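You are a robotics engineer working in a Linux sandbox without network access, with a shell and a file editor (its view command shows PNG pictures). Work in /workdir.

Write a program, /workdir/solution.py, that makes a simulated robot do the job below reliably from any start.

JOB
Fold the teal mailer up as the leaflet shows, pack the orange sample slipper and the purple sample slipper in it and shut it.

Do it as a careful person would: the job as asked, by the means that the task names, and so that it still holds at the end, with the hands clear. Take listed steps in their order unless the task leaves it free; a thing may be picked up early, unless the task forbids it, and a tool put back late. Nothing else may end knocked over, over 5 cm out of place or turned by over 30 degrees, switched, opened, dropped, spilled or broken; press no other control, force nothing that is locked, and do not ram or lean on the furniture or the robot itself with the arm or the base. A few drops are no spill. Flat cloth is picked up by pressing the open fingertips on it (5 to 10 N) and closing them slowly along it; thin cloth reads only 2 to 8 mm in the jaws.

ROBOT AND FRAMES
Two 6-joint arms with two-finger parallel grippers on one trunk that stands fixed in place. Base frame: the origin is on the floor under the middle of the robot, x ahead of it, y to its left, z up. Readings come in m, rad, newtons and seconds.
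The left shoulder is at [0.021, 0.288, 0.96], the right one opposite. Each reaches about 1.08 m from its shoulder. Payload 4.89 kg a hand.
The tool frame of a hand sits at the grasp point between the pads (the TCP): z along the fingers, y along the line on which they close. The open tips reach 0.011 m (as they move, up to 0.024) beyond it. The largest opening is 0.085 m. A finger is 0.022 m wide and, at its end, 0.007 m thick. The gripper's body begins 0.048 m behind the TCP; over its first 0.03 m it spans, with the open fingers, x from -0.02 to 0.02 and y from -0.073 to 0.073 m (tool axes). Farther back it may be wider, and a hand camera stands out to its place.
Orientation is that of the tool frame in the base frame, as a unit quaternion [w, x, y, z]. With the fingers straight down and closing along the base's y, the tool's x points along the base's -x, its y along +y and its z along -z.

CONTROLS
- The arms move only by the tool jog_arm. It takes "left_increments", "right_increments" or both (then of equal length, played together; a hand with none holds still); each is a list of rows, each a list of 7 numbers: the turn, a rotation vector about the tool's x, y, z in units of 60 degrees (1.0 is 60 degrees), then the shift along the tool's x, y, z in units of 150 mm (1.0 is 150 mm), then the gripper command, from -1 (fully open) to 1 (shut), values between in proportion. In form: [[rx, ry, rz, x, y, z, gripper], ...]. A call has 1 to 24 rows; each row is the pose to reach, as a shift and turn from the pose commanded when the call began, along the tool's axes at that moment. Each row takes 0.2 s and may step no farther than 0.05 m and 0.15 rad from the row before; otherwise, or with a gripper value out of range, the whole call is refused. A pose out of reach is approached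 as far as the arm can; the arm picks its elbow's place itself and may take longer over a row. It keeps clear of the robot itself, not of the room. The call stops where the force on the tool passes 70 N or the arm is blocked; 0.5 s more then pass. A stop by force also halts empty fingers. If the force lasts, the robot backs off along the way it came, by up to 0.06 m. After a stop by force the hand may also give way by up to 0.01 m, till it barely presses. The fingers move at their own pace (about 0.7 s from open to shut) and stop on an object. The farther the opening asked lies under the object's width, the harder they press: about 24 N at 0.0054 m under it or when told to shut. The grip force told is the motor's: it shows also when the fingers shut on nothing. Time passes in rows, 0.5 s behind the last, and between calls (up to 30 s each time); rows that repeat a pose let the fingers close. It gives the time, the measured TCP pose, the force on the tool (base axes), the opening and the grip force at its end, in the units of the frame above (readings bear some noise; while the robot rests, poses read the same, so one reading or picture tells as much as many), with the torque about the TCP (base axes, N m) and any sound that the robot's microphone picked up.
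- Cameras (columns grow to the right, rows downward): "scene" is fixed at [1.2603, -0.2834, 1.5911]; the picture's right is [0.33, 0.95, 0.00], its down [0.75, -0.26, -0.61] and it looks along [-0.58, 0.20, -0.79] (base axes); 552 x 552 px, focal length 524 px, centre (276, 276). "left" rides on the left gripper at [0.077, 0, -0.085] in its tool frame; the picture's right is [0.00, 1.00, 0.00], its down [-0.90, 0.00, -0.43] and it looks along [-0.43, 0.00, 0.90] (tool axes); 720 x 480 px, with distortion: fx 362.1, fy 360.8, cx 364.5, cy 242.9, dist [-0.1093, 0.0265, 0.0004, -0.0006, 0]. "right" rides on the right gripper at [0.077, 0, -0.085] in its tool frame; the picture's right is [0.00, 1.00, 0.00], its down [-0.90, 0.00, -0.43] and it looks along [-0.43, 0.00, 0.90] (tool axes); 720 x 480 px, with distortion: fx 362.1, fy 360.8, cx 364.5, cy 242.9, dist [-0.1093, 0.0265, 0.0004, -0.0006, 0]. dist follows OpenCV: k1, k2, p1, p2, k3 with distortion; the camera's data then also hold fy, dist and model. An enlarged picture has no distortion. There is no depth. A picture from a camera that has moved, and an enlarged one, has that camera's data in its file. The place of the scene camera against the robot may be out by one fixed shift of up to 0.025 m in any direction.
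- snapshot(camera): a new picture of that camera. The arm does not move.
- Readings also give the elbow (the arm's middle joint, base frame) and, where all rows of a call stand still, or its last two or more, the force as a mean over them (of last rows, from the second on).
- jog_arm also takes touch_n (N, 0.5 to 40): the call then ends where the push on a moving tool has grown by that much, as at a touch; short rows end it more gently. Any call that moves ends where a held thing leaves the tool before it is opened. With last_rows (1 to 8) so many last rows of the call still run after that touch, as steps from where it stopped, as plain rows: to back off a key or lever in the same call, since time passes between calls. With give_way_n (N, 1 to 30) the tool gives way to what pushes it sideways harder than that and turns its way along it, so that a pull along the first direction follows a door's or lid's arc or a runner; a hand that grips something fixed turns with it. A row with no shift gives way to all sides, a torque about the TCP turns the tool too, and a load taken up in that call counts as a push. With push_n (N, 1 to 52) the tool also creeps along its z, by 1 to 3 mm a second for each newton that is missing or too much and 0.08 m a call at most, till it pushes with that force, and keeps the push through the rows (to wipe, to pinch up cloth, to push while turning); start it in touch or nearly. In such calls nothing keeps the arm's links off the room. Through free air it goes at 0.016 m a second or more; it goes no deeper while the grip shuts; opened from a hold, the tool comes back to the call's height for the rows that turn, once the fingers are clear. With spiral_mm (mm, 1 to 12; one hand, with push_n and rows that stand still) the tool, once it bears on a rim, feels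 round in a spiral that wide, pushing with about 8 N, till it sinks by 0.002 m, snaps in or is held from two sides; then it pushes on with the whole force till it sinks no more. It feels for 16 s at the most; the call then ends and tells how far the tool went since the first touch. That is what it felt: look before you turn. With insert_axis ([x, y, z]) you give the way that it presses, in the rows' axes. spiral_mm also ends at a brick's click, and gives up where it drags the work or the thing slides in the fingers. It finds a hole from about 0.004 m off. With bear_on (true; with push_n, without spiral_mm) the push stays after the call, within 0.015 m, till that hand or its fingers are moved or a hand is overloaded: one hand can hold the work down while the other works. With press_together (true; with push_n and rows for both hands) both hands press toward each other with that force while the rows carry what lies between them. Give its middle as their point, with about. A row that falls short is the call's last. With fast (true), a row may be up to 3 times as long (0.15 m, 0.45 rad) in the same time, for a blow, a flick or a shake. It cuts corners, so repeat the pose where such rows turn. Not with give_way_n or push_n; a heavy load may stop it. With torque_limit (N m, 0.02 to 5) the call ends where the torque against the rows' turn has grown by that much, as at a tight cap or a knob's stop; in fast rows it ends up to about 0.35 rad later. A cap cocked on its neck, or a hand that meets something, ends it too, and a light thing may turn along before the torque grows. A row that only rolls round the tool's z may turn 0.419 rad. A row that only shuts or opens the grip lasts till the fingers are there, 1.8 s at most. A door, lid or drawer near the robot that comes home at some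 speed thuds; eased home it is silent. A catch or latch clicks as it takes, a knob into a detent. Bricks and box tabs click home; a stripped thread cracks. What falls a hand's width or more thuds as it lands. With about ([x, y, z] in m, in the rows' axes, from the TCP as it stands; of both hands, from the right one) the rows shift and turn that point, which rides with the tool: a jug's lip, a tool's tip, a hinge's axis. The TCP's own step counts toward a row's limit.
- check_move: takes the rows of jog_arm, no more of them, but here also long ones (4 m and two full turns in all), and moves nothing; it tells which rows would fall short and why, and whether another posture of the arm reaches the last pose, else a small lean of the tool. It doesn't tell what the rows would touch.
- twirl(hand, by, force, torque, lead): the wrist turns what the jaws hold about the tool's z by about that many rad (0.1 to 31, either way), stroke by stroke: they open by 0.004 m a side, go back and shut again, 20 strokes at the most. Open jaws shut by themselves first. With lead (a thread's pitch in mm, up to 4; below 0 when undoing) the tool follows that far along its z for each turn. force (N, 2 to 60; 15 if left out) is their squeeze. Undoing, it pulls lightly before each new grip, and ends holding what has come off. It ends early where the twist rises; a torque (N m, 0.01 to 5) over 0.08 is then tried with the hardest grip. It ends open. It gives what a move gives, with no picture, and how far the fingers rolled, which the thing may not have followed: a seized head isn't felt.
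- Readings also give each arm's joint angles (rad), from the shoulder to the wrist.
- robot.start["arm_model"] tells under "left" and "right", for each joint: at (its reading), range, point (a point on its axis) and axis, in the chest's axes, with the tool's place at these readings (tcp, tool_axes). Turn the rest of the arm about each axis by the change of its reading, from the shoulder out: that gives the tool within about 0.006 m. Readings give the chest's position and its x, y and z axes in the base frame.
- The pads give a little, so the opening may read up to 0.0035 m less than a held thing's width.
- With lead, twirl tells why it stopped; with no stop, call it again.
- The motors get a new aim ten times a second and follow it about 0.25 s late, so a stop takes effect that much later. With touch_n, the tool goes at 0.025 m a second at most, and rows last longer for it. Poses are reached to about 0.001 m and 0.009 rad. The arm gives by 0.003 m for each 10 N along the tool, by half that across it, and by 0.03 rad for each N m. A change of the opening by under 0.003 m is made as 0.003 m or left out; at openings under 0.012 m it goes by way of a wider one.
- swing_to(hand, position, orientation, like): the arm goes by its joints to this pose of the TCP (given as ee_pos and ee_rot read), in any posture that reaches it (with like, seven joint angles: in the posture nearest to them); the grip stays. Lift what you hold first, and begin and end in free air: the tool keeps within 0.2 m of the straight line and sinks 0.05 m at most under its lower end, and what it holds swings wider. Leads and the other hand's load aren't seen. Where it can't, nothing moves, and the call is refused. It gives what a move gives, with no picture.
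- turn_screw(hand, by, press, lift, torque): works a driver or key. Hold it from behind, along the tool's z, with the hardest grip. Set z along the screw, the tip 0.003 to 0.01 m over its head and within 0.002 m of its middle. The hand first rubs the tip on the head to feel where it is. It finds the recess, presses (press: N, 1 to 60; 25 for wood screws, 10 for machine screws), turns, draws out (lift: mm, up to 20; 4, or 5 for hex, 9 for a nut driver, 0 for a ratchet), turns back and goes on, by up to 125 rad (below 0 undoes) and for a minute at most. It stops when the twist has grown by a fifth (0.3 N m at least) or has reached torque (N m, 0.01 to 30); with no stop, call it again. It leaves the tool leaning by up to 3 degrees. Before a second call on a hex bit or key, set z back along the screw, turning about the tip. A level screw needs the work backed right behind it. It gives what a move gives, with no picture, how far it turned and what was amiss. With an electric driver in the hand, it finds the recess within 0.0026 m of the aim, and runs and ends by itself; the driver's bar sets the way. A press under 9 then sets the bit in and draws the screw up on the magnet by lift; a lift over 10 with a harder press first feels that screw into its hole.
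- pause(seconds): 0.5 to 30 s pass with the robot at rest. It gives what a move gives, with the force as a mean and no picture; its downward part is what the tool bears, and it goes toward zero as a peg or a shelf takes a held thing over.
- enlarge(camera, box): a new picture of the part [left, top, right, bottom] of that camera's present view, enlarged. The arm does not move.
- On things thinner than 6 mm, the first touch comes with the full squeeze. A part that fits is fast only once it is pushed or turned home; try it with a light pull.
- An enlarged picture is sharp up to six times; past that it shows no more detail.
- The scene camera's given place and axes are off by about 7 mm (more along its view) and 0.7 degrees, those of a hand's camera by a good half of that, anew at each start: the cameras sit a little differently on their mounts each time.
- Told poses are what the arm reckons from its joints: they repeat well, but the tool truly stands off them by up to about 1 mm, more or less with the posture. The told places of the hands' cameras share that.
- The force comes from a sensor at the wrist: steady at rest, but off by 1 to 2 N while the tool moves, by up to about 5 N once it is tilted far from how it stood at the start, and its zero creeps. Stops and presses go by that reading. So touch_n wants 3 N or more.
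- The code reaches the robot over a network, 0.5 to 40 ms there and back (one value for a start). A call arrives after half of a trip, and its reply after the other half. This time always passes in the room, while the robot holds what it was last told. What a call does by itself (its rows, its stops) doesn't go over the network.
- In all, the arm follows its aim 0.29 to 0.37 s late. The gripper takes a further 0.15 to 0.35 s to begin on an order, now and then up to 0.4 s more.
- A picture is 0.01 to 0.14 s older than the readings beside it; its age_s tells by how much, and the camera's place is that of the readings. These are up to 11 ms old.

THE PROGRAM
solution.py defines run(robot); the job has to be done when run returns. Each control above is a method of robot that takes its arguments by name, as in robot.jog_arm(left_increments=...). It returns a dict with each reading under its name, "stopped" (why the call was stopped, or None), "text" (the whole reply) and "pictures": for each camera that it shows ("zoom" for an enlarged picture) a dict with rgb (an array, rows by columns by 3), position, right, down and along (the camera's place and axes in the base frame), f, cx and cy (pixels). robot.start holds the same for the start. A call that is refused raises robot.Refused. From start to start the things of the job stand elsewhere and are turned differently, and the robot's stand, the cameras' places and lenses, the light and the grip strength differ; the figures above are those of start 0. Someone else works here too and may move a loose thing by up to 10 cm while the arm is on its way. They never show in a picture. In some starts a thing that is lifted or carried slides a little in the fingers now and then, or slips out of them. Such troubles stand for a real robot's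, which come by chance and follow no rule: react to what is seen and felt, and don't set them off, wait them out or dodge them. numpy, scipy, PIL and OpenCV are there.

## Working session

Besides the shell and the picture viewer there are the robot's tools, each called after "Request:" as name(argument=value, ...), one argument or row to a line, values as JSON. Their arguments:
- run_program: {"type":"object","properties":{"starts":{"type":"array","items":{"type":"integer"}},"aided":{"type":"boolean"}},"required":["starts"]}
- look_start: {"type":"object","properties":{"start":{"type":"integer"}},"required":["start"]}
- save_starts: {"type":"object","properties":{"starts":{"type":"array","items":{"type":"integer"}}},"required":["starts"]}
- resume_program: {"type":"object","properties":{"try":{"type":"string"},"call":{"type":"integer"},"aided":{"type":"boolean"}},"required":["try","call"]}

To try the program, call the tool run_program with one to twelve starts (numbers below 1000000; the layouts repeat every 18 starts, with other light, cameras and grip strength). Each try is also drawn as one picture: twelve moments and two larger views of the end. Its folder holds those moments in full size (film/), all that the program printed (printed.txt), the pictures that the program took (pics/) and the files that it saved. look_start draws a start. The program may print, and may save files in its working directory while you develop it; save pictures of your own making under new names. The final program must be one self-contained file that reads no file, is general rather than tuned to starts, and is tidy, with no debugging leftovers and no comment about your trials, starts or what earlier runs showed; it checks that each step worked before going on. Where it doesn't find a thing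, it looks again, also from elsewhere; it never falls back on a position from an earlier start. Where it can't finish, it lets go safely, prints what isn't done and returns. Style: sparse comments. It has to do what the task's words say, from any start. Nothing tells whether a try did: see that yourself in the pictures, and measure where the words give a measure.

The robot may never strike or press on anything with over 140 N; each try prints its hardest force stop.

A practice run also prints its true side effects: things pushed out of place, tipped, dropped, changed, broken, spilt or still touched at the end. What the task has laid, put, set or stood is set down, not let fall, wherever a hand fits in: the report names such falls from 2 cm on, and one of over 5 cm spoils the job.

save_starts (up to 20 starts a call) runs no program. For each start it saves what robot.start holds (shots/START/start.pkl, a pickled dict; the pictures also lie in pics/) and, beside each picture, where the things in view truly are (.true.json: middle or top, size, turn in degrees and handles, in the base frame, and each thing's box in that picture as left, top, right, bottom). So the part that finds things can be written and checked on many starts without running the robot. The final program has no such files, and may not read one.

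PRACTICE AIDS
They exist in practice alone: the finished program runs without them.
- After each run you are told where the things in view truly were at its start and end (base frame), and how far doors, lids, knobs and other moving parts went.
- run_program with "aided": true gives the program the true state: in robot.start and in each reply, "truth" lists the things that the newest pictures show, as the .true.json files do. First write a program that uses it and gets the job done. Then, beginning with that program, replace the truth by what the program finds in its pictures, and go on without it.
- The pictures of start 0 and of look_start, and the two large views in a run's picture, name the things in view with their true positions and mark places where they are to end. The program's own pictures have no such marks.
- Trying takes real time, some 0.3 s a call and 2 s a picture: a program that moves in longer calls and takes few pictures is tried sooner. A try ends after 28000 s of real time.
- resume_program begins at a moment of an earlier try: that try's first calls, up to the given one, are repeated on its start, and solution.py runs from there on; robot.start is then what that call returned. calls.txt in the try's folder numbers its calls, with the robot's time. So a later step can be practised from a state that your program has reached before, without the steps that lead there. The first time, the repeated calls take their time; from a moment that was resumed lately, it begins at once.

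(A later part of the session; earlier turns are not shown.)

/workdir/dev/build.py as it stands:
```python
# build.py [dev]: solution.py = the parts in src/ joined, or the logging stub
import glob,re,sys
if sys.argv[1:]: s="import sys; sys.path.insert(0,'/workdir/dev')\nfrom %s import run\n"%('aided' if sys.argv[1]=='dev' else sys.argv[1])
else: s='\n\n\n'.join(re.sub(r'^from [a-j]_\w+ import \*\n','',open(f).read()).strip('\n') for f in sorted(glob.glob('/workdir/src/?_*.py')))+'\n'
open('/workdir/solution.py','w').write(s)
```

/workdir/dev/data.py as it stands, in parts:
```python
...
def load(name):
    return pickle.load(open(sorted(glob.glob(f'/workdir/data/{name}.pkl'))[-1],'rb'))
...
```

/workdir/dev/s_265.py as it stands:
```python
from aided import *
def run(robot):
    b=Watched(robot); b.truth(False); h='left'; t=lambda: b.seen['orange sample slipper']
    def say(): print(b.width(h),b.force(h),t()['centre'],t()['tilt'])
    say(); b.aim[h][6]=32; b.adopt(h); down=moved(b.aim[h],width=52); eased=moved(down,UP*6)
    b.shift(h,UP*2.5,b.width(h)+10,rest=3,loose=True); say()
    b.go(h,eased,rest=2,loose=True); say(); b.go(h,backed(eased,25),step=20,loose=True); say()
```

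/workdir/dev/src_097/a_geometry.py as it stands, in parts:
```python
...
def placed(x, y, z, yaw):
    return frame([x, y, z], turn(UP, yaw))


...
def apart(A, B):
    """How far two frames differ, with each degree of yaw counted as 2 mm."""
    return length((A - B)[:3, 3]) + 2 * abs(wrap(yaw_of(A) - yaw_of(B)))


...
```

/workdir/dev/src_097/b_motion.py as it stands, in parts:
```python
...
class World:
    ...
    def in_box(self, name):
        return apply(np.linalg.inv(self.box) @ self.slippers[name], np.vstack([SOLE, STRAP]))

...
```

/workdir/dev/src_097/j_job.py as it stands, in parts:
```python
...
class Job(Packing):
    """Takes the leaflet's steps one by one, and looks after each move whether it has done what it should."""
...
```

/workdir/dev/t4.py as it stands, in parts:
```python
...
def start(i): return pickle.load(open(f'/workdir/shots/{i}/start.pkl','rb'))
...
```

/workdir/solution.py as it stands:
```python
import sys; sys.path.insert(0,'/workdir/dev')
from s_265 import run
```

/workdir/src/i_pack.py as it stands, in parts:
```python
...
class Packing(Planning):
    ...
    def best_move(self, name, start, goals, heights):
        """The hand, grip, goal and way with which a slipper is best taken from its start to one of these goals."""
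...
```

```bash
cd /workdir && python3 dev/build.py && while pgrep -f t18.py >/dev/null; do sleep 5; done; for i in $(seq 0 17); do echo "$i: $(tail -2 /tmp/mc/1_$i.txt | tr '\n' ' ' | cut -c1-230)"; done; diff solution.py dev/solution_097.py; awk 'length>120' solution.py | wc -l; python3 -m pyflakes solution.py 2>&1 | head
```

```text
0: ok 1 0  ol(31,8)>310,101^20 [purple[-41.  33.]] Cr>463,-93,-100 or(31,26)>499,-89^20 pr(31,22)>818,-201^20 pr(31,8)>434,-107^20 cpu 13  
1: ok 1 1  or(31,9)>687,58^20 [purple[-38.  54.]] Cr>480,-226,-110 Cr>500,-174,-80 ol(-42,10)>763,-241^42 or(31,22)>536,-152^20 pr(31,8)>476,-166^20 cpu 38  
2: ok 1 2  ol(31,8)>363,293^20 [purple[-14. -93.]] Cl>515,20,-90 ol(31,22)>546,33^20 pl(25,40)>807,151^20 pl(31,8)>483,29^20 cpu 12  
3: ok 1 3  ol(31,8)>356,304^20 [box[ 50. -13.]] Cl>449,-0,-90 ol(31,22)>483,11^20 pr(31,49)>808,159^20 pl(31,8)>425,2^20 cpu 14 {'reach<take r spare': -2} 
4: ok 1 4  ol(31,8)>326,7^20 [orange[ 21. -40.]] Cl>503,4,-90 ol(31,22)>538,-9^20 pl(31,9)>476,-7^20 cpu 10  
5: ok 1 5  ol(31,8)>349,7^20 Cl>519,18,-90 [purple[-53.  52.]] ol(31,22)>555,35^20 pl(31,22)>827,221^20 pl(31,8)>493,30^20 cpu 15  
6: ok 1 6  ol(31,8)>612,295^20 [box[26. 15.]] Cr>495,9,-90 ol(31,22)>528,-4^20 pr(25,40)>836,-237^20 pr(31,8)>468,1^20 cpu 16  
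7: ok 1 7  ol(31,8)>345,233^20 [box[ 44. -24.]] Cr>473,-53,-100 or(31,22)>504,-42^20 pr(-20,20)>797,-134^20 pl(31,8)>444,-38^20 cpu 15  
8: ok 1 8  ol(31,8)>670,228^20 [box[-26.  38.]] Cr>512,-57,-90 ol(31,8)>725,-49^42 or(31,22)>545,-47^20 pr(31,8)>481,-50^20 cpu 85  
9: ok 1 9  ol(31,9)>344,402^20 Cl>512,60,-90 ol(31,22)>551,70^20 pl(31,41)>833,247^20 pl(31,8)>487,70^20 cpu 14  
10: ok 1 10  Cl>510,23,-90 ol(31,22)>547,7^20 pr(31,8)>830,-218^20 pr(31,8)>488,11^20 cpu 87  
11: ok 1 11  ol(31,8)>374,211^20 [purple[-50.  29.]] Cr>475,-50,-100 ol(31,22)>511,-40^20 pl(31,8)>449,-34^20 cpu 8  
12: ok 1 12  ol(31,8)>376,342^20 [purple[  4. -38.]] Cl>510,16,-90 ol(31,36)>542,38^20 pr(31,17)>779,-96^20 pl(31,13)>479,36^20 cpu 16 {'travel<travel l spare': 0, 'reach<take l spare': 0} 
13: ok 1 13  ol(31,8)>364,8^20 Cr>509,13,-90 [box[54. 35.]] Cl>509,13,-90 ol(31,22)>531,-7^20 pl(31,26)>836,236^20 pl(31,8)>469,-7^20 cpu 11  
14: ok 1 14  ol(-20,10)>334,344^20 [box[-52.  39.]] Cl>490,87,-90 ol(31,17)>524,105^20 pl(31,17)>461,77^20 cpu 8  
15: ok 1 15  ol(31,8)>376,374^20 [orange[-26. -38.]] Cl>496,91,-90 ol(31,22)>528,105^20 pl(-20,20)>856,395^20 pl(31,8)>469,75^20 cpu 12  
16: ok 1 16  ol(31,9)>295,187^20 [box[ 29. -12.]] Cr>526,-72,-100 or(31,26)>553,-56^20 pl(31,17)>487,-74^20 cpu 10 {'move_slipper<move_slipper l room': -5} 
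17: ok 1 17  ol(31,8)>330,-28^20 [orange[76. 55.]] Cr>506,-2,-90 ol(31,22)>542,-15^20 pl(31,49)>779,-98^20 pr(31,8)>482,-16^20 cpu 15 {'carry<carry r slipper': -3} 
739c739
<     grips, straps = [], [(16, 8, 64, 0)] + [(14, 0, 60, 12)] * tilted
---
>     grips, straps = [], [(17, 8, 64, 0)] + [(14, 0, 60, 12)] * tilted
745d744
<         y = np.sign(lean) * np.interp(abs(lean), (0, 10, 25, 40, 48), (0, 2.5, 2.5, -1.5, -3))
747c746
<             grips.append([31, y, z + 9 * abs(sin(lean)), pitch, lean, camera + 90, width, cost + abs(lean) / 10])
---
>             grips.append([31, 0, z + 9 * abs(sin(lean)), pitch, lean, camera + 90, width, cost + abs(lean) / 10])
1844c1843
<     return moved(grip, width=np.interp(grip[6], [30, 60, 64, 82], [9, 32, 33, 37]))
---
>     return moved(grip, width=np.interp(grip[6], [30, 60, 64, 82], [9, 32, 32, 37]))
1860c1859
<         self.dead_ends, self.retaken, self.failed_grips = [], [], []
---
>         self.dead_ends, self.retaken = [], []
1923d1921
<         costs += 5 * sum(length((grips - failed)[:, :5]) < 8 for failed in self.failed_grips[1:])
1956d1953
<         self.failed_grips.append(grip)  # until the slipper has been set down
1995a1993
>         self.shift(h, width=self.width(h) + 10, rest=3, loose=True)
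1998d1995
<         self.shift(h, UP * 2.5, self.width(h) + 10, rest=3, loose=True)
2020c2017
<         self.world.slippers[name], self.failed_grips = brought(start, goal), []
---
>         self.world.slippers[name] = brought(start, goal)
0
python3.13: No module named pyflakes
```

```bash
cd /workdir/dev && cat > t34.py <<'EOF'
from data import *
S=pickle.load(open('/workdir/data/096_start236/start.pkl','rb')); D=load('096_start236/19')
class R: start=S; Refused=KeyError
b=Job(R); b.world.__dict__.update(D['after']); b.aim=D['aim']; W=b.world
goals=lambda slots:[W.box@placed(-x*cos(yaw),y,CARD+0.5,yaw) for x,y in slots for yaw in (0,180)]
if hasattr(b,'failed_grips'):
    for k in range(7):
        m=b.best_move('orange',W.slippers['orange'],goals(SLOTS[:1]),HEIGHTS[0]); print(m and (m[0],m[1][4]),end=' ')
        if m: b.failed_grips.append(m[1])
    b.failed_grips=[]; print()
r=np.random.default_rng(1); o=''
while len(o)<60:
    T=W.box@placed(r.uniform(-22,22),r.uniform(-36,36),CARD,r.choice([0,180])+r.normal(0,12)); W.slippers['orange']=T
    if (np.abs(W.in_box('orange')[:,:2])>[93,64]).any(): continue
    o+='+' if b.best_move('orange',T,[min(goals(SLOTS),key=lambda G:apart(G,T))],HEIGHTS[0]) else '.'
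print(o,o.count('+'))
EOF
(SRC=/workdir/dev/src_097 timeout 400 python3 t34.py > /tmp/a.txt 2>&1 & timeout 400 python3 t34.py > /tmp/b.txt 2>&1; wait); cat /tmp/a.txt /tmp/b.txt
```

```text
....++.+...+++..+..+....+.+..+.+..+......+...+......+.++.+.+ 20
('left', np.float64(20.0)) ('left', np.float64(20.0)) ('right', np.float64(-20.0)) ('right', np.float64(-20.0)) ('left', np.float64(35.0)) ('left', np.float64(-30.0)) ('left', np.float64(-30.0)) 
....++.+...+++..+..+....+.+..+.+..+......+...+......+.++.+.+ 20
```

```bash
cd /workdir && python3 dev/build.py && cp solution.py dev/solution_105.py && rm -rf dev/src_105 && cp -r src dev/src_105 && head -12 solution.py && wc -l solution.py
```

```text
"""Folds the teal mailer, packs both slippers in it and shuts it. Lengths are in mm, angles in degrees."""
import contextlib
import copy
import functools
import itertools
import re

import cv2
import numpy as np
from scipy.spatial.distance import cdist
from scipy.spatial.transform import Rotation

2212 solution.py
```

Request:
run_program(
  starts=[252,253,254,255,256,257,278,280,282,283,286,287],
)

```text
start 252: the program ran to its end; ended at 777 s after 473 calls; force stops 0; side effects: none; picture: runs/105_start252/film.png
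truly, at the start (base frame, m): teal mailer middle [0.65, -0.099, 0.741], turned -15.0 degrees; orange sample slipper middle [0.401, 0.082, 0.761], turned -14.0 degrees; teal mailer inside top [0.651, -0.096, 0.743], turned -15.0 degrees; purple sample slipper middle [1.005, -0.209, 0.761], turned -27.0 degrees; mailer leaflet middle [0.7, 0.367, 0.873], turned -6.0 degrees; teal mailer tuck flap middle [0.726, 0.184, 0.741], turned to -0.0 degrees (shut 90.0, open 0.0); teal mailer lid middle [0.701, 0.092, 0.741], turned to -0.0 degrees (shut 90.0, open 0.0); teal mailer left lid wing middle [0.592, 0.123, 0.741], turned to 0.0 degrees (shut 90.0, open 0.0); teal mailer right lid wing middle [0.812, 0.064, 0.741], turned to 0.0 degrees (shut 90.0, open 0.0); teal mailer back wall middle [0.676, -0.003, 0.741], turned to -0.0 degrees (shut 90.0, open 0.0); teal mailer left back ear middle [0.552, 0.029, 0.741], turned to 0.0 degrees (shut 90.0, open 0.0); teal mailer front wall middle [0.624, -0.196, 0.741], turned to 0.0 degrees (shut 90.0, open 0.0); teal mailer left front ear middle [0.501, -0.162, 0.741], turned to -0.0 degrees (shut 90.0, open 0.0); teal mailer right back ear middle [0.799, -0.037, 0.741], turned to 0.0 degrees (shut 90.0, open 0.0); teal mailer right front ear middle [0.748, -0.228, 0.741], turned to -0.0 degrees (shut 90.0, open 0.0); teal mailer left outer wall middle [0.521, -0.065, 0.741], turned to 0.0 degrees (shut 90.0, open 0.0)
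truly, at the end (base frame, m): teal mailer middle [0.465, -0.093, 0.741], turned -98.0 degrees; teal mailer right wall top middle [0.45, -0.189, 0.806], turned to 91.9 degrees (shut 90.0, open 0.0); teal mailer left wall top middle [0.479, 0.004, 0.806], turned to 91.1 degrees (shut 90.0, open 0.0); teal mailer right lid wing middle [0.451, -0.181, 0.78], turned to 89.6 degrees (shut 90.0, open 0.0); teal mailer left lid wing middle [0.477, -0.004, 0.78], turned to 90.6 degrees (shut 90.0, open 0.0); teal mailer right outer wall middle [0.45, -0.193, 0.774], turned to 89.6 degrees (shut 90.0, open 0.0); teal mailer right inner wall middle [0.451, -0.186, 0.774], turned to 87.4 degrees (shut 90.0, open 0.0); teal mailer left outer wall middle [0.479, 0.007, 0.774], turned to 89.6 degrees (shut 90.0, open 0.0); teal mailer left inner wall middle [0.478, 0.0, 0.774], turned to 88.3 degrees (shut 90.0, open 0.0); teal mailer lid middle [0.465, -0.093, 0.804], turned to 91.1 degrees (shut 90.0, open 0.0); teal mailer right back ear middle [0.487, -0.195, 0.772], turned to 89.6 degrees (shut 90.0, open 0.0); teal mailer front wall middle [0.397, -0.083, 0.774], turned to 89.3 degrees (shut 90.0, open 0.0); teal mailer tuck flap middle [0.4, -0.083, 0.773], turned to 88.6 degrees (shut 90.0, open 0.0); teal mailer back wall middle [0.531, -0.103, 0.774], turned to 91.0 degrees (shut 90.0, open 0.0)
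truly, parts that move: teal mailer tuck flap turns from 90 (shut) to 0 (open) degrees: -0 at the start, -0 to 113.9 on the way, 88.6 at the end; teal mailer lid turns from 90 (shut) to 0 (open) degrees: -0 at the start, -10.8 to 91.1 on the way, 91.1 at the end; teal mailer left lid wing turns from 90 (shut) to 0 (open) degrees: 0 at the start, 0 to 172 on the way, 90.6 at the end; teal mailer right lid wing turns from 90 (shut) to 0 (open) degrees: 0 at the start, 0 to 170.4 on the way, 89.6 at the end; teal mailer back wall turns from 90 (shut) to 0 (open) degrees: -0 at the start, -0 to 161.2 on the way, 91 at the end; teal mailer left back ear turns from 90 (shut) to 0 (open) degrees: 0 at the start, -68.3 to 164.5 on the way, 89.6 at the end; teal mailer front wall turns from 90 (shut) to 0 (open) degrees: 0 at the start, 0 to 162 on the way, 89.3 at the end; teal mailer left front ear turns from 90 (shut) to 0 (open) degrees: -0 at the start, -78.9 to 170.2 on the way, 89.6 at the end
The mailer is folded, packed and shut.

start 253: the program ran to its end; ended at 919 s after 518 calls; force stops 0; side effects: none; picture: runs/105_start253/film.png
truly, at the start (base frame, m): teal mailer middle [0.662, -0.501, 0.741], turned -53.0 degrees; orange sample slipper middle [0.421, -0.221, 0.761], turned 97.0 degrees; teal mailer inside top [0.666, -0.498, 0.743], turned -53.0 degrees; purple sample slipper middle [0.932, -0.678, 0.761], turned 154.0 degrees; teal mailer left front ear middle [0.506, -0.459, 0.741], turned to -0.0 degrees (shut 90.0, open 0.0); teal mailer front wall middle [0.583, -0.561, 0.741], turned to 0.0 degrees (shut 90.0, open 0.0); teal mailer left outer wall middle [0.582, -0.394, 0.741], turned to 0.0 degrees (shut 90.0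, open 0.0); teal mailer left wall top middle [0.56, -0.366, 0.741], turned to 0.0 degrees (shut 90.0, open 0.0); teal mailer left inner wall middle [0.539, -0.338, 0.741], turned to 0.0 degrees (shut 90.0, open 0.0); teal mailer right front ear middle [0.661, -0.662, 0.741], turned to -0.0 degrees (shut 90.0, open 0.0); teal mailer left back ear middle [0.664, -0.339, 0.741], turned to 0.0 degrees (shut 90.0, open 0.0); teal mailer right outer wall middle [0.743, -0.607, 0.741], turned to 0.0 degrees (shut 90.0, open 0.0); teal mailer back wall middle [0.742, -0.44, 0.741], turned to -0.0 degrees (shut 90.0, open 0.0); teal mailer right wall top middle [0.765, -0.635, 0.741], turned to 0.0 degrees (shut 90.0, open 0.0); teal mailer left lid wing middle [0.753, -0.289, 0.741], turned to 0.0 degrees (shut 90.0, open 0.0); teal mailer right inner wall middle [0.786, -0.663, 0.741], turned to 0.0 degrees (shut 90.0, open 0.0)
truly, at the end (base frame, m): teal mailer middle [0.489, -0.189, 0.741], turned -78.0 degrees; teal mailer left wall top middle [0.469, -0.093, 0.807], turned to 90.2 degrees (shut 90.0, open 0.0); teal mailer right wall top middle [0.51, -0.284, 0.806], turned to 92.9 degrees (shut 90.0, open 0.0); teal mailer left lid wing middle [0.471, -0.102, 0.78], turned to 91.3 degrees (shut 90.0, open 0.0); teal mailer left outer wall middle [0.468, -0.09, 0.774], turned to 89.6 degrees (shut 90.0, open 0.0); teal mailer right lid wing middle [0.508, -0.277, 0.78], turned to 89.1 degrees (shut 90.0, open 0.0); teal mailer left inner wall middle [0.47, -0.097, 0.774], turned to 89.1 degrees (shut 90.0, open 0.0); teal mailer lid middle [0.49, -0.189, 0.804], turned to 91.1 degrees (shut 90.0, open 0.0); teal mailer left front ear middle [0.432, -0.101, 0.773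], turned to 89.6 degrees (shut 90.0, open 0.0); teal mailer right outer wall middle [0.51, -0.288, 0.774], turned to 89.6 degrees (shut 90.0, open 0.0); teal mailer right inner wall middle [0.509, -0.281, 0.774], turned to 86.5 degrees (shut 90.0, open 0.0); teal mailer front wall middle [0.423, -0.203, 0.774], turned to 89.3 degrees (shut 90.0, open 0.0); teal mailer tuck flap middle [0.426, -0.202, 0.773], turned to 88.5 degrees (shut 90.0, open 0.0); teal mailer back wall middle [0.555, -0.175, 0.774], turned to 90.9 degrees (shut 90.0, open 0.0)
truly, parts that move: teal mailer left front ear turns from 90 (shut) to 0 (open) degrees: -0 at the start, -78.8 to 168.5 on the way, 89.6 at the end; teal mailer front wall turns from 90 (shut) to 0 (open) degrees: 0 at the start, 0 to 162.4 on the way, 89.3 at the end; teal mailer left outer wall turns from 90 (shut) to 0 (open) degrees: 0 at the start, -0.1 to 90.4 on the way, 89.6 at the end; teal mailer left wall top turns from 90 (shut) to 0 (open) degrees: 0 at the start, 0 to 98.7 on the way, 90.2 at the end; teal mailer left inner wall turns from 90 (shut) to 0 (open) degrees: 0 at the start, 0 to 110.9 on the way, 89.1 at the end; teal mailer right front ear turns from 90 (shut) to 0 (open) degrees: -0 at the start, -78.8 to 167.3 on the way, 89.6 at the end; teal mailer left back ear turns from 90 (shut) to 0 (open) degrees: 0 at the start, -74.3 to 168.4 on the way, 89.6 at the end; teal mailer right outer wall turns from 90 (shut) to 0 (open) degrees: 0 at the start, 0 to 90.4 on the way, 89.6 at the end
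The mailer is folded, packed and shut.

start 254: the program ran to its end; ended at 762 s after 464 calls; force stops 0; side effects: none; picture: runs/105_start254/film.png
truly, at the start (base frame, m): teal mailer middle [0.733, 0.081, 0.741], turned 28.0 degrees; orange sample slipper middle [0.35, 0.03, 0.761], turned 21.0 degrees; teal mailer inside top [0.731, 0.084, 0.743], turned 28.0 degrees; purple sample slipper middle [1.052, 0.111, 0.761], turned 29.0 degrees; mailer leaflet middle [0.745, 0.487, 0.873], turned -5.0 degrees; teal mailer tuck flap middle [0.595, 0.339, 0.741], turned to -0.0 degrees (shut 90.0, open 0.0); teal mailer lid middle [0.64, 0.256, 0.741], turned to -0.0 degrees (shut 90.0, open 0.0); teal mailer left front ear middle [0.667, -0.067, 0.741], turned to -0.0 degrees (shut 90.0, open 0.0); teal mailer right lid wing middle [0.74, 0.311, 0.741], turned to 0.0 degrees (shut 90.0, open 0.0); teal mailer left lid wing middle [0.539, 0.204, 0.741], turned to 0.0 degrees (shut 90.0, open 0.0); teal mailer back wall middle [0.686, 0.169, 0.741], turned to -0.0 degrees (shut 90.0, open 0.0); teal mailer left inner wall middle [0.553, -0.016, 0.741], turned to 0.0 degrees (shut 90.0, open 0.0); teal mailer front wall middle [0.78, -0.007, 0.741], turned to 0.0 degrees (shut 90.0, open 0.0); teal mailer left wall top middle [0.584, 0.001, 0.741], turned to 0.0 degrees (shut 90.0, open 0.0); teal mailer right back ear middle [0.8, 0.228, 0.741], turned to 0.0 degrees (shut 90.0, open 0.0); teal mailer left outer wall middle [0.615, 0.018, 0.741], turned to 0.0 degrees (shut 90.0, open 0.0)
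truly, at the end (base frame, m): teal mailer middle [0.467, -0.002, 0.741], turned -88.0 degrees; teal mailer right wall top middle [0.471, -0.1, 0.806], turned to 91.7 degrees (shut 90.0, open 0.0); teal mailer left wall top middle [0.463, 0.095, 0.807], turned to 89.3 degrees (shut 90.0, open 0.0); teal mailer right lid wing middle [0.469, -0.091, 0.784], turned to 90.9 degrees (shut 90.0, open 0.0); teal mailer left lid wing middle [0.462, 0.088, 0.784], turned to 89.0 degrees (shut 90.0, open 0.0); teal mailer lid middle [0.467, -0.002, 0.808], turned to 87.7 degrees (shut 90.0, open 0.0); teal mailer right outer wall middle [0.471, -0.103, 0.774], turned to 89.6 degrees (shut 90.0, open 0.0); teal mailer left outer wall middle [0.463, 0.099, 0.774], turned to 89.6 degrees (shut 90.0, open 0.0); teal mailer right inner wall middle [0.471, -0.096, 0.774], turned to 87.7 degrees (shut 90.0, open 0.0); teal mailer left inner wall middle [0.463, 0.092, 0.775], turned to 90.1 degrees (shut 90.0, open 0.0); teal mailer right back ear middle [0.508, -0.098, 0.772], turned to 89.6 degrees (shut 90.0, open 0.0); teal mailer tuck flap middle [0.402, -0.005, 0.78], turned to 91.9 degrees (shut 90.0, open 0.0); teal mailer front wall middle [0.399, -0.005, 0.774], turned to 89.2 degrees (shut 90.0, open 0.0); teal mailer back wall middle [0.534, 0.001, 0.774], turned to 91.1 degrees (shut 90.0, open 0.0)
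truly, parts that move: teal mailer tuck flap turns from 90 (shut) to 0 (open) degrees: -0 at the start, -0 to 115.4 on the way, 91.9 at the end; teal mailer lid turns from 90 (shut) to 0 (open) degrees: -0 at the start, -10.3 to 88.4 on the way, 87.7 at the end; teal mailer left front ear turns from 90 (shut) to 0 (open) degrees: -0 at the start, -78.9 to 170.2 on the way, 89.6 at the end; teal mailer right lid wing turns from 90 (shut) to 0 (open) degrees: 0 at the start, 0 to 172 on the way, 90.9 at the end; teal mailer left lid wing turns from 90 (shut) to 0 (open) degrees: 0 at the start, 0 to 172 on the way, 89 at the end; teal mailer back wall turns from 90 (shut) to 0 (open) degrees: -0 at the start, -0 to 160.9 on the way, 91.1 at the end; teal mailer left inner wall turns from 90 (shut) to 0 (open) degrees: 0 at the start, 0 to 105 on the way, 90.1 at the end; teal mailer front wall turns from 90 (shut) to 0 (open) degrees: 0 at the start, 0 to 162.1 on the way, 89.2 at the end
packing the slippers: the slipper is not in the fingers
The mailer is folded, packed and shut.

start 255: the program ran to its end; ended at 849 s after 514 calls; force stops 0; side effects: none; picture: runs/105_start255/film.png
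truly, at the start (base frame, m): teal mailer middle [0.785, 0.005, 0.741], turned 67.0 degrees; orange sample slipper middle [0.351, -0.039, 0.761], turned -25.0 degrees; teal mailer inside top [0.782, 0.006, 0.743], turned 67.0 degrees; purple sample slipper middle [1.021, 0.041, 0.761], turned -147.0 degrees; teal mailer left inner wall middle [0.707, -0.184, 0.741], turned to -0.0 degrees (shut 90.0, open 0.0); teal mailer left wall top middle [0.72, -0.151, 0.741], turned to -0.0 degrees (shut 90.0, open 0.0); teal mailer left back ear middle [0.645, -0.075, 0.741], turned to 0.0 degrees (shut 90.0, open 0.0); teal mailer left outer wall middle [0.734, -0.118, 0.741], turned to -0.0 degrees (shut 90.0, open 0.0); teal mailer right lid wing middle [0.644, 0.187, 0.741], turned to 0.0 degrees (shut 90.0, open 0.0); teal mailer left lid wing middle [0.557, -0.024, 0.741], turned to 0.0 degrees (shut 90.0, open 0.0); teal mailer lid middle [0.602, 0.081, 0.741], turned to 0.0 degrees (shut 90.0, open 0.0); teal mailer tuck flap middle [0.514, 0.117, 0.741], turned to -0.0 degrees (shut 90.0, open 0.0); teal mailer left front ear middle [0.827, -0.151, 0.741], turned to -0.0 degrees (shut 90.0, open 0.0); teal mailer right back ear middle [0.743, 0.161, 0.741], turned to 0.0 degrees (shut 90.0, open 0.0); mailer leaflet middle [0.714, 0.454, 0.873], turned 2.0 degrees; teal mailer back wall middle [0.693, 0.043, 0.741], turned to -0.0 degrees (shut 90.0, open 0.0)
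truly, at the end (base frame, m): teal mailer middle [0.495, -0.015, 0.741], turned -99.0 degrees; teal mailer right wall top middle [0.479, -0.111, 0.806], turned to 91.8 degrees (shut 90.0, open 0.0); teal mailer left wall top middle [0.511, 0.082, 0.806], turned to 93.0 degrees (shut 90.0, open 0.0); teal mailer right lid wing middle [0.48, -0.103, 0.78], turned to 90.4 degrees (shut 90.0, open 0.0); teal mailer right outer wall middle [0.479, -0.115, 0.774], turned to 89.6 degrees (shut 90.0, open 0.0); teal mailer left lid wing middle [0.509, 0.073, 0.78], turned to 91.0 degrees (shut 90.0, open 0.0); teal mailer right inner wall middle [0.48, -0.108, 0.774], turned to 87.6 degrees (shut 90.0, open 0.0); teal mailer lid middle [0.496, -0.015, 0.804], turned to 91.1 degrees (shut 90.0, open 0.0); teal mailer left outer wall middle [0.512, 0.085, 0.774], turned to 89.6 degrees (shut 90.0, open 0.0); teal mailer left inner wall middle [0.51, 0.078, 0.774], turned to 86.4 degrees (shut 90.0, open 0.0); teal mailer right back ear middle [0.515, -0.117, 0.772], turned to 89.6 degrees (shut 90.0, open 0.0); teal mailer front wall middle [0.428, -0.004, 0.774], turned to 89.3 degrees (shut 90.0, open 0.0); teal mailer tuck flap middle [0.431, -0.004, 0.773], turned to 88.5 degrees (shut 90.0, open 0.0); teal mailer back wall middle [0.561, -0.026, 0.774], turned to 90.9 degrees (shut 90.0, open 0.0)
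truly, parts that move: teal mailer left inner wall turns from 90 (shut) to 0 (open) degrees: -0 at the start, -0 to 110.9 on the way, 86.4 at the end; teal mailer left wall top turns from 90 (shut) to 0 (open) degrees: -0 at the start, -0 to 99.2 on the way, 93 at the end; teal mailer left back ear turns from 90 (shut) to 0 (open) degrees: 0 at the start, -64.4 to 168.3 on the way, 89.6 at the end; teal mailer left outer wall turns from 90 (shut) to 0 (open) degrees: -0 at the start, -0.1 to 90.4 on the way, 89.6 at the end; teal mailer right lid wing turns from 90 (shut) to 0 (open) degrees: 0 at the start, 0 to 171.7 on the way, 90.4 at the end; teal mailer left lid wing turns from 90 (shut) to 0 (open) degrees: 0 at the start, 0 to 172 on the way, 91 at the end; teal mailer lid turns from 90 (shut) to 0 (open) degrees: 0 at the start, -9.5 to 91.1 on the way, 91.1 at the end; teal mailer tuck flap turns from 90 (shut) to 0 (open) degrees: -0 at the start, -0 to 112.9 on the way, 88.5 at the end
packing the slippers: the slipper has been moved
packing the slippers: a move was stopped (stopped in row 24 (left hand): the held thing left the tool; the commanded pose is now the measured one)
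The mailer is folded, packed and shut.

start 256: the program ran to its end; ended at 760 s after 454 calls; force stops 0; side effects: none; picture: runs/105_start256/film.png
truly, at the start (base frame, m): teal mailer middle [0.698, 0.018, 0.741], turned -5.0 degrees; orange sample slipper middle [0.366, -0.021, 0.761], turned -50.0 degrees; teal mailer inside top [0.698, 0.022, 0.743], turned -5.0 degrees; purple sample slipper middle [0.955, 0.184, 0.761], turned -9.0 degrees; teal mailer left lid wing middle [0.6, 0.226, 0.741], turned to 0.0 degrees (shut 90.0, open 0.0); teal mailer lid middle [0.713, 0.215, 0.741], turned to -0.0 degrees (shut 90.0, open 0.0); teal mailer tuck flap middle [0.721, 0.31, 0.741], turned to -0.0 degrees (shut 90.0, open 0.0); teal mailer left front ear middle [0.562, -0.071, 0.741], turned to -0.0 degrees (shut 90.0, open 0.0); mailer leaflet middle [0.656, 0.509, 0.873], turned 12.0 degrees; teal mailer front wall middle [0.69, -0.082, 0.741], turned to 0.0 degrees (shut 90.0, open 0.0); teal mailer back wall middle [0.706, 0.117, 0.741], turned to -0.0 degrees (shut 90.0, open 0.0); teal mailer left back ear middle [0.578, 0.126, 0.741], turned to 0.0 degrees (shut 90.0, open 0.0); teal mailer right lid wing middle [0.827, 0.208, 0.741], turned to 0.0 degrees (shut 90.0, open 0.0); teal mailer left outer wall middle [0.565, 0.028, 0.741], turned to 0.0 degrees (shut 90.0, open 0.0); teal mailer right front ear middle [0.817, -0.091, 0.741], turned to -0.0 degrees (shut 90.0, open 0.0); teal mailer right back ear middle [0.833, 0.106, 0.741], turned to 0.0 degrees (shut 90.0, open 0.0)
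truly, at the end (base frame, m): teal mailer middle [0.488, 0.005, 0.741], turned -89.0 degrees; teal mailer left wall top middle [0.485, 0.103, 0.806], turned to 90.6 degrees (shut 90.0, open 0.0); teal mailer right wall top middle [0.49, -0.093, 0.806], turned to 91.0 degrees (shut 90.0, open 0.0); teal mailer left lid wing middle [0.485, 0.094, 0.78], turned to 90.7 degrees (shut 90.0, open 0.0); teal mailer right lid wing middle [0.49, -0.084, 0.78], turned to 90.7 degrees (shut 90.0, open 0.0); teal mailer left outer wall middle [0.485, 0.106, 0.774], turned to 89.6 degrees (shut 90.0, open 0.0); teal mailer right outer wall middle [0.49, -0.096, 0.774], turned to 89.6 degrees (shut 90.0, open 0.0); teal mailer left inner wall middle [0.485, 0.099, 0.774], turned to 88.7 degrees (shut 90.0, open 0.0); teal mailer right inner wall middle [0.49, -0.089, 0.774], turned to 88.4 degrees (shut 90.0, open 0.0); teal mailer lid middle [0.488, 0.005, 0.804], turned to 91.0 degrees (shut 90.0, open 0.0); teal mailer right back ear middle [0.527, -0.092, 0.772], turned to 89.6 degrees (shut 90.0, open 0.0); teal mailer front wall middle [0.42, 0.003, 0.774], turned to 89.3 degrees (shut 90.0, open 0.0); teal mailer tuck flap middle [0.423, 0.003, 0.773], turned to 88.6 degrees (shut 90.0, open 0.0); teal mailer back wall middle [0.555, 0.007, 0.774], turned to 91.0 degrees (shut 90.0, open 0.0)
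truly, parts that move: teal mailer left lid wing turns from 90 (shut) to 0 (open) degrees: 0 at the start, 0 to 172 on the way, 90.7 at the end; teal mailer lid turns from 90 (shut) to 0 (open) degrees: -0 at the start, -10 to 91 on the way, 91 at the end; teal mailer tuck flap turns from 90 (shut) to 0 (open) degrees: -0 at the start, -0 to 114 on the way, 88.6 at the end; teal mailer left front ear turns from 90 (shut) to 0 (open) degrees: -0 at the start, -78.9 to 168.3 on the way, 89.6 at the end; teal mailer front wall turns from 90 (shut) to 0 (open) degrees: 0 at the start, 0 to 162.1 on the way, 89.3 at the end; teal mailer back wall turns from 90 (shut) to 0 (open) degrees: -0 at the start, -0 to 160.7 on the way, 91 at the end; teal mailer left back ear turns from 90 (shut) to 0 (open) degrees: 0 at the start, -67 to 166.9 on the way, 89.6 at the end; teal mailer right lid wing turns from 90 (shut) to 0 (open) degrees: 0 at the start, 0 to 172 on the way, 90.7 at the end
The mailer is folded, packed and shut.

start 257: the program ran to its end; ended at 793 s after 481 calls; force stops 0; side effects: none; picture: runs/105_start257/film.png
truly, at the start (base frame, m): teal mailer middle [0.745, 0.02, 0.741], turned -24.0 degrees; orange sample slipper middle [0.413, 0.004, 0.761], turned -38.0 degrees; teal mailer inside top [0.747, 0.023, 0.743], turned -24.0 degrees; purple sample slipper middle [1.035, 0.071, 0.761], turned -174.0 degrees; teal mailer front wall middle [0.705, -0.072, 0.741], turned to 0.0 degrees (shut 90.0, open 0.0); teal mailer left front ear middle [0.588, -0.02, 0.741], turned to -0.0 degrees (shut 90.0, open 0.0); teal mailer left back ear middle [0.667, 0.161, 0.741], turned to 0.0 degrees (shut 90.0, open 0.0); teal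 mailer left inner wall middle [0.557, 0.102, 0.741], turned to 0.0 degrees (shut 90.0, open 0.0); teal mailer left lid wing middle [0.721, 0.249, 0.741], turned to 0.0 degrees (shut 90.0, open 0.0); teal mailer left wall top middle [0.59, 0.088, 0.741], turned to 0.0 degrees (shut 90.0, open 0.0); teal mailer left outer wall middle [0.623, 0.073, 0.741], turned to 0.0 degrees (shut 90.0, open 0.0); teal mailer right front ear middle [0.823, -0.122, 0.741], turned to -0.0 degrees (shut 90.0, open 0.0); teal mailer back wall middle [0.785, 0.112, 0.741], turned to -0.0 degrees (shut 90.0, open 0.0); teal mailer lid middle [0.824, 0.202, 0.741], turned to -0.0 degrees (shut 90.0, open 0.0); mailer leaflet middle [0.748, 0.515, 0.873], turned 0.0 degrees; teal mailer right outer wall middle [0.867, -0.034, 0.741], turned to 0.0 degrees (shut 90.0, open 0.0)
truly, at the end (base frame, m): teal mailer middle [0.501, 0.005, 0.741], turned -89.0 degrees; teal mailer right wall top middle [0.504, -0.093, 0.806], turned to 92.3 degrees (shut 90.0, open 0.0); teal mailer left wall top middle [0.499, 0.102, 0.806], turned to 91.8 degrees (shut 90.0, open 0.0); teal mailer right lid wing middle [0.503, -0.084, 0.78], turned to 90.9 degrees (shut 90.0, open 0.0); teal mailer left lid wing middle [0.499, 0.094, 0.78], turned to 90.9 degrees (shut 90.0, open 0.0); teal mailer right outer wall middle [0.504, -0.096, 0.774], turned to 89.6 degrees (shut 90.0, open 0.0); teal mailer right inner wall middle [0.503, -0.089, 0.774], turned to 87.0 degrees (shut 90.0, open 0.0); teal mailer left outer wall middle [0.498, 0.106, 0.774], turned to 89.6 degrees (shut 90.0, open 0.0); teal mailer left inner wall middle [0.499, 0.099, 0.774], turned to 87.6 degrees (shut 90.0, open 0.0); teal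 mailer lid middle [0.502, 0.005, 0.804], turned to 91.1 degrees (shut 90.0, open 0.0); teal mailer right back ear middle [0.54, -0.092, 0.772], turned to 89.6 degrees (shut 90.0, open 0.0); teal mailer front wall middle [0.433, 0.003, 0.774], turned to 89.3 degrees (shut 90.0, open 0.0); teal mailer tuck flap middle [0.436, 0.003, 0.773], turned to 88.5 degrees (shut 90.0, open 0.0); teal mailer back wall middle [0.568, 0.006, 0.774], turned to 90.9 degrees (shut 90.0, open 0.0)
truly, parts that move: teal mailer front wall turns from 90 (shut) to 0 (open) degrees: 0 at the start, 0 to 162.2 on the way, 89.3 at the end; teal mailer left front ear turns from 90 (shut) to 0 (open) degrees: -0 at the start, -78.9 to 169.3 on the way, 89.6 at the end; teal mailer left back ear turns from 90 (shut) to 0 (open) degrees: 0 at the start, -65 to 164.7 on the way, 89.6 at the end; teal mailer left inner wall turns from 90 (shut) to 0 (open) degrees: 0 at the start, 0 to 108.5 on the way, 87.6 at the end; teal mailer left lid wing turns from 90 (shut) to 0 (open) degrees: 0 at the start, 0 to 172 on the way, 90.9 at the end; teal mailer left wall top turns from 90 (shut) to 0 (open) degrees: 0 at the start, 0 to 99.4 on the way, 91.8 at the end; teal mailer left outer wall turns from 90 (shut) to 0 (open) degrees: 0 at the start, 0 to 90.4 on the way, 89.6 at the end; teal mailer right front ear turns from 90 (shut) to 0 (open) degrees: -0 at the start, -78.9 to 169.4 on the way, 89.6 at the end
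packing the slippers: the slipper has been moved
The mailer is folded, packed and shut.

start 278: the program ran to its end; ended at 856 s after 493 calls; force stops 0; side effects: none; picture: runs/105_start278/film.png
truly, at the start (base frame, m): teal mailer middle [0.709, -0.325, 0.741], turned -44.0 degrees; orange sample slipper middle [0.427, -0.06, 0.761], turned 153.0 degrees; teal mailer inside top [0.712, -0.322, 0.743], turned -44.0 degrees; purple sample slipper middle [0.908, -0.556, 0.761], turned -43.0 degrees; teal mailer left inner wall middle [0.561, -0.184, 0.741], turned to 0.0 degrees (shut 90.0, open 0.0); teal mailer left wall top middle [0.586, -0.208, 0.741], turned to 0.0 degrees (shut 90.0, open 0.0); teal mailer left front ear middle [0.548, -0.308, 0.741], turned to -0.0 degrees (shut 90.0, open 0.0); teal mailer left outer wall middle [0.612, -0.233, 0.741], turned to 0.0 degrees (shut 90.0, open 0.0); teal mailer left back ear middle [0.684, -0.165, 0.741], turned to 0.0 degrees (shut 90.0, open 0.0); teal mailer front wall middle [0.64, -0.397, 0.741], turned to 0.0 degrees (shut 90.0, open 0.0); teal mailer left lid wing middle [0.764, -0.101, 0.741], turned to 0.0 degrees (shut 90.0, open 0.0); teal mailer right front ear middle [0.733, -0.484, 0.741], turned to -0.0 degrees (shut 90.0, open 0.0); teal mailer back wall middle [0.778, -0.252, 0.741], turned to -0.0 degrees (shut 90.0, open 0.0)
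truly, at the end (base frame, m): teal mailer middle [0.493, -0.041, 0.741], turned -90.0 degrees; teal mailer left wall top middle [0.492, 0.057, 0.807], turned to 89.6 degrees (shut 90.0, open 0.0); teal mailer right wall top middle [0.493, -0.138, 0.806], turned to 90.9 degrees (shut 90.0, open 0.0); teal mailer left lid wing middle [0.492, 0.049, 0.78], turned to 89.1 degrees (shut 90.0, open 0.0); teal mailer right lid wing middle [0.493, -0.13, 0.78], turned to 90.6 degrees (shut 90.0, open 0.0); teal mailer left outer wall middle [0.492, 0.06, 0.774], turned to 89.6 degrees (shut 90.0, open 0.0); teal mailer left inner wall middle [0.492, 0.053, 0.775], turned to 89.7 degrees (shut 90.0, open 0.0); teal mailer right outer wall middle [0.493, -0.142, 0.774], turned to 89.6 degrees (shut 90.0, open 0.0); teal mailer right inner wall middle [0.493, -0.135, 0.774], turned to 88.5 degrees (shut 90.0, open 0.0); teal mailer lid middle [0.493, -0.041, 0.804], turned to 91.1 degrees (shut 90.0, open 0.0); teal mailer front wall middle [0.425, -0.041, 0.774], turned to 89.3 degrees (shut 90.0, open 0.0); teal mailer tuck flap middle [0.428, -0.041, 0.773], turned to 88.5 degrees (shut 90.0, open 0.0); teal mailer back wall middle [0.56, -0.04, 0.774], turned to 91.0 degrees (shut 90.0, open 0.0)
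truly, parts that move: teal mailer left inner wall turns from 90 (shut) to 0 (open) degrees: 0 at the start, 0 to 110.6 on the way, 89.7 at the end; teal mailer left wall top turns from 90 (shut) to 0 (open) degrees: 0 at the start, 0 to 98.9 on the way, 89.6 at the end; teal mailer left front ear turns from 90 (shut) to 0 (open) degrees: -0 at the start, -78.9 to 169 on the way, 89.6 at the end; teal mailer left outer wall turns from 90 (shut) to 0 (open) degrees: 0 at the start, 0 to 90.4 on the way, 89.6 at the end; teal mailer left back ear turns from 90 (shut) to 0 (open) degrees: 0 at the start, -61.6 to 166.2 on the way, 89.6 at the end; teal mailer front wall turns from 90 (shut) to 0 (open) degrees: 0 at the start, 0 to 162.1 on the way, 89.3 at the end; teal mailer left lid wing turns from 90 (shut) to 0 (open) degrees: 0 at the start, 0 to 167.4 on the way, 89.1 at the end; teal mailer right front ear turns from 90 (shut) to 0 (open) degrees: -0 at the start, -78.9 to 169.3 on the way, 89.6 at the end
The mailer is folded, packed and shut.

start 280: the program ran to its end; ended at 771 s after 463 calls; force stops 0; side effects: none; picture: runs/105_start280/film.png
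truly, at the start (base frame, m): teal mailer middle [0.674, -0.112, 0.741], turned -89.0 degrees; orange sample slipper middle [0.34, 0.062, 0.761], turned 6.0 degrees; teal mailer inside top [0.678, -0.112, 0.743], turned -89.0 degrees; purple sample slipper middle [0.9, -0.351, 0.761], turned -177.0 degrees; teal mailer right inner wall middle [0.679, -0.316, 0.741], turned to 0.0 degrees (shut 90.0, open 0.0); teal mailer right wall top middle [0.678, -0.281, 0.741], turned to 0.0 degrees (shut 90.0, open 0.0); teal mailer right outer wall middle [0.677, -0.245, 0.741], turned to 0.0 degrees (shut 90.0, open 0.0); teal mailer left inner wall middle [0.67, 0.093, 0.741], turned to 0.0 degrees (shut 90.0, open 0.0); teal mailer right front ear middle [0.578, -0.242, 0.741], turned to -0.0 degrees (shut 90.0, open 0.0); teal mailer left wall top middle [0.671, 0.058, 0.741], turned to 0.0 degrees (shut 90.0, open 0.0); teal mailer left front ear middle [0.573, 0.014, 0.741], turned to -0.0 degrees (shut 90.0, open 0.0); teal mailer left outer wall middle [0.672, 0.022, 0.741], turned to 0.0 degrees (shut 90.0, open 0.0); teal mailer right back ear middle [0.776, -0.238, 0.741], turned to 0.0 degrees (shut 90.0, open 0.0); teal mailer left back ear middle [0.77, 0.018, 0.741], turned to 0.0 degrees (shut 90.0, open 0.0); teal mailer front wall middle [0.575, -0.114, 0.741], turned to 0.0 degrees (shut 90.0, open 0.0); teal mailer right lid wing middle [0.877, -0.222, 0.741], turned to 0.0 degrees (shut 90.0, open 0.0)
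truly, at the end (base frame, m): teal mailer middle [0.498, 0.023, 0.741], turned -88.0 degrees; teal mailer right wall top middle [0.501, -0.075, 0.806], turned to 90.8 degrees (shut 90.0, open 0.0); teal mailer left wall top middle [0.495, 0.12, 0.807], turned to 90.4 degrees (shut 90.0, open 0.0); teal mailer right lid wing middle [0.501, -0.067, 0.78], turned to 89.8 degrees (shut 90.0, open 0.0); teal mailer left lid wing middle [0.495, 0.112, 0.78], turned to 91.1 degrees (shut 90.0, open 0.0); teal mailer right outer wall middle [0.501, -0.078, 0.774], turned to 89.6 degrees (shut 90.0, open 0.0); teal mailer left outer wall middle [0.495, 0.124, 0.774], turned to 89.6 degrees (shut 90.0, open 0.0); teal mailer right inner wall middle [0.501, -0.071, 0.774], turned to 88.6 degrees (shut 90.0, open 0.0); teal mailer left inner wall middle [0.495, 0.117, 0.774], turned to 89.0 degrees (shut 90.0, open 0.0); teal mailer lid middle [0.498, 0.023, 0.804], turned to 91.1 degrees (shut 90.0, open 0.0); teal mailer front wall middle [0.43, 0.021, 0.774], turned to 89.3 degrees (shut 90.0, open 0.0); teal mailer tuck flap middle [0.433, 0.021, 0.773], turned to 88.5 degrees (shut 90.0, open 0.0); teal mailer back wall middle [0.565, 0.025, 0.774], turned to 90.9 degrees (shut 90.0, open 0.0)
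truly, parts that move: teal mailer right inner wall turns from 90 (shut) to 0 (open) degrees: 0 at the start, 0 to 110.9 on the way, 88.6 at the end; teal mailer right wall top turns from 90 (shut) to 0 (open) degrees: 0 at the start, 0 to 98.7 on the way, 90.8 at the end; teal mailer right outer wall turns from 90 (shut) to 0 (open) degrees: 0 at the start, 0 to 90.4 on the way, 89.6 at the end; teal mailer left inner wall turns from 90 (shut) to 0 (open) degrees: 0 at the start, 0 to 110.5 on the way, 89 at the end; teal mailer right front ear turns from 90 (shut) to 0 (open) degrees: -0 at the start, -78.9 to 167.8 on the way, 89.6 at the end; teal mailer left wall top turns from 90 (shut) to 0 (open) degrees: 0 at the start, 0 to 98.4 on the way, 90.4 at the end; teal mailer left front ear turns from 90 (shut) to 0 (open) degrees: -0 at the start, -78.9 to 166.1 on the way, 89.6 at the end; teal mailer left outer wall turns from 90 (shut) to 0 (open) degrees: 0 at the start, -0.1 to 90.4 on the way, 89.6 at the end
The mailer is folded, packed and shut.

start 282: the program ran to its end; ended at 823 s after 495 calls; force stops 0; side effects: none; picture: runs/105_start282/film.png
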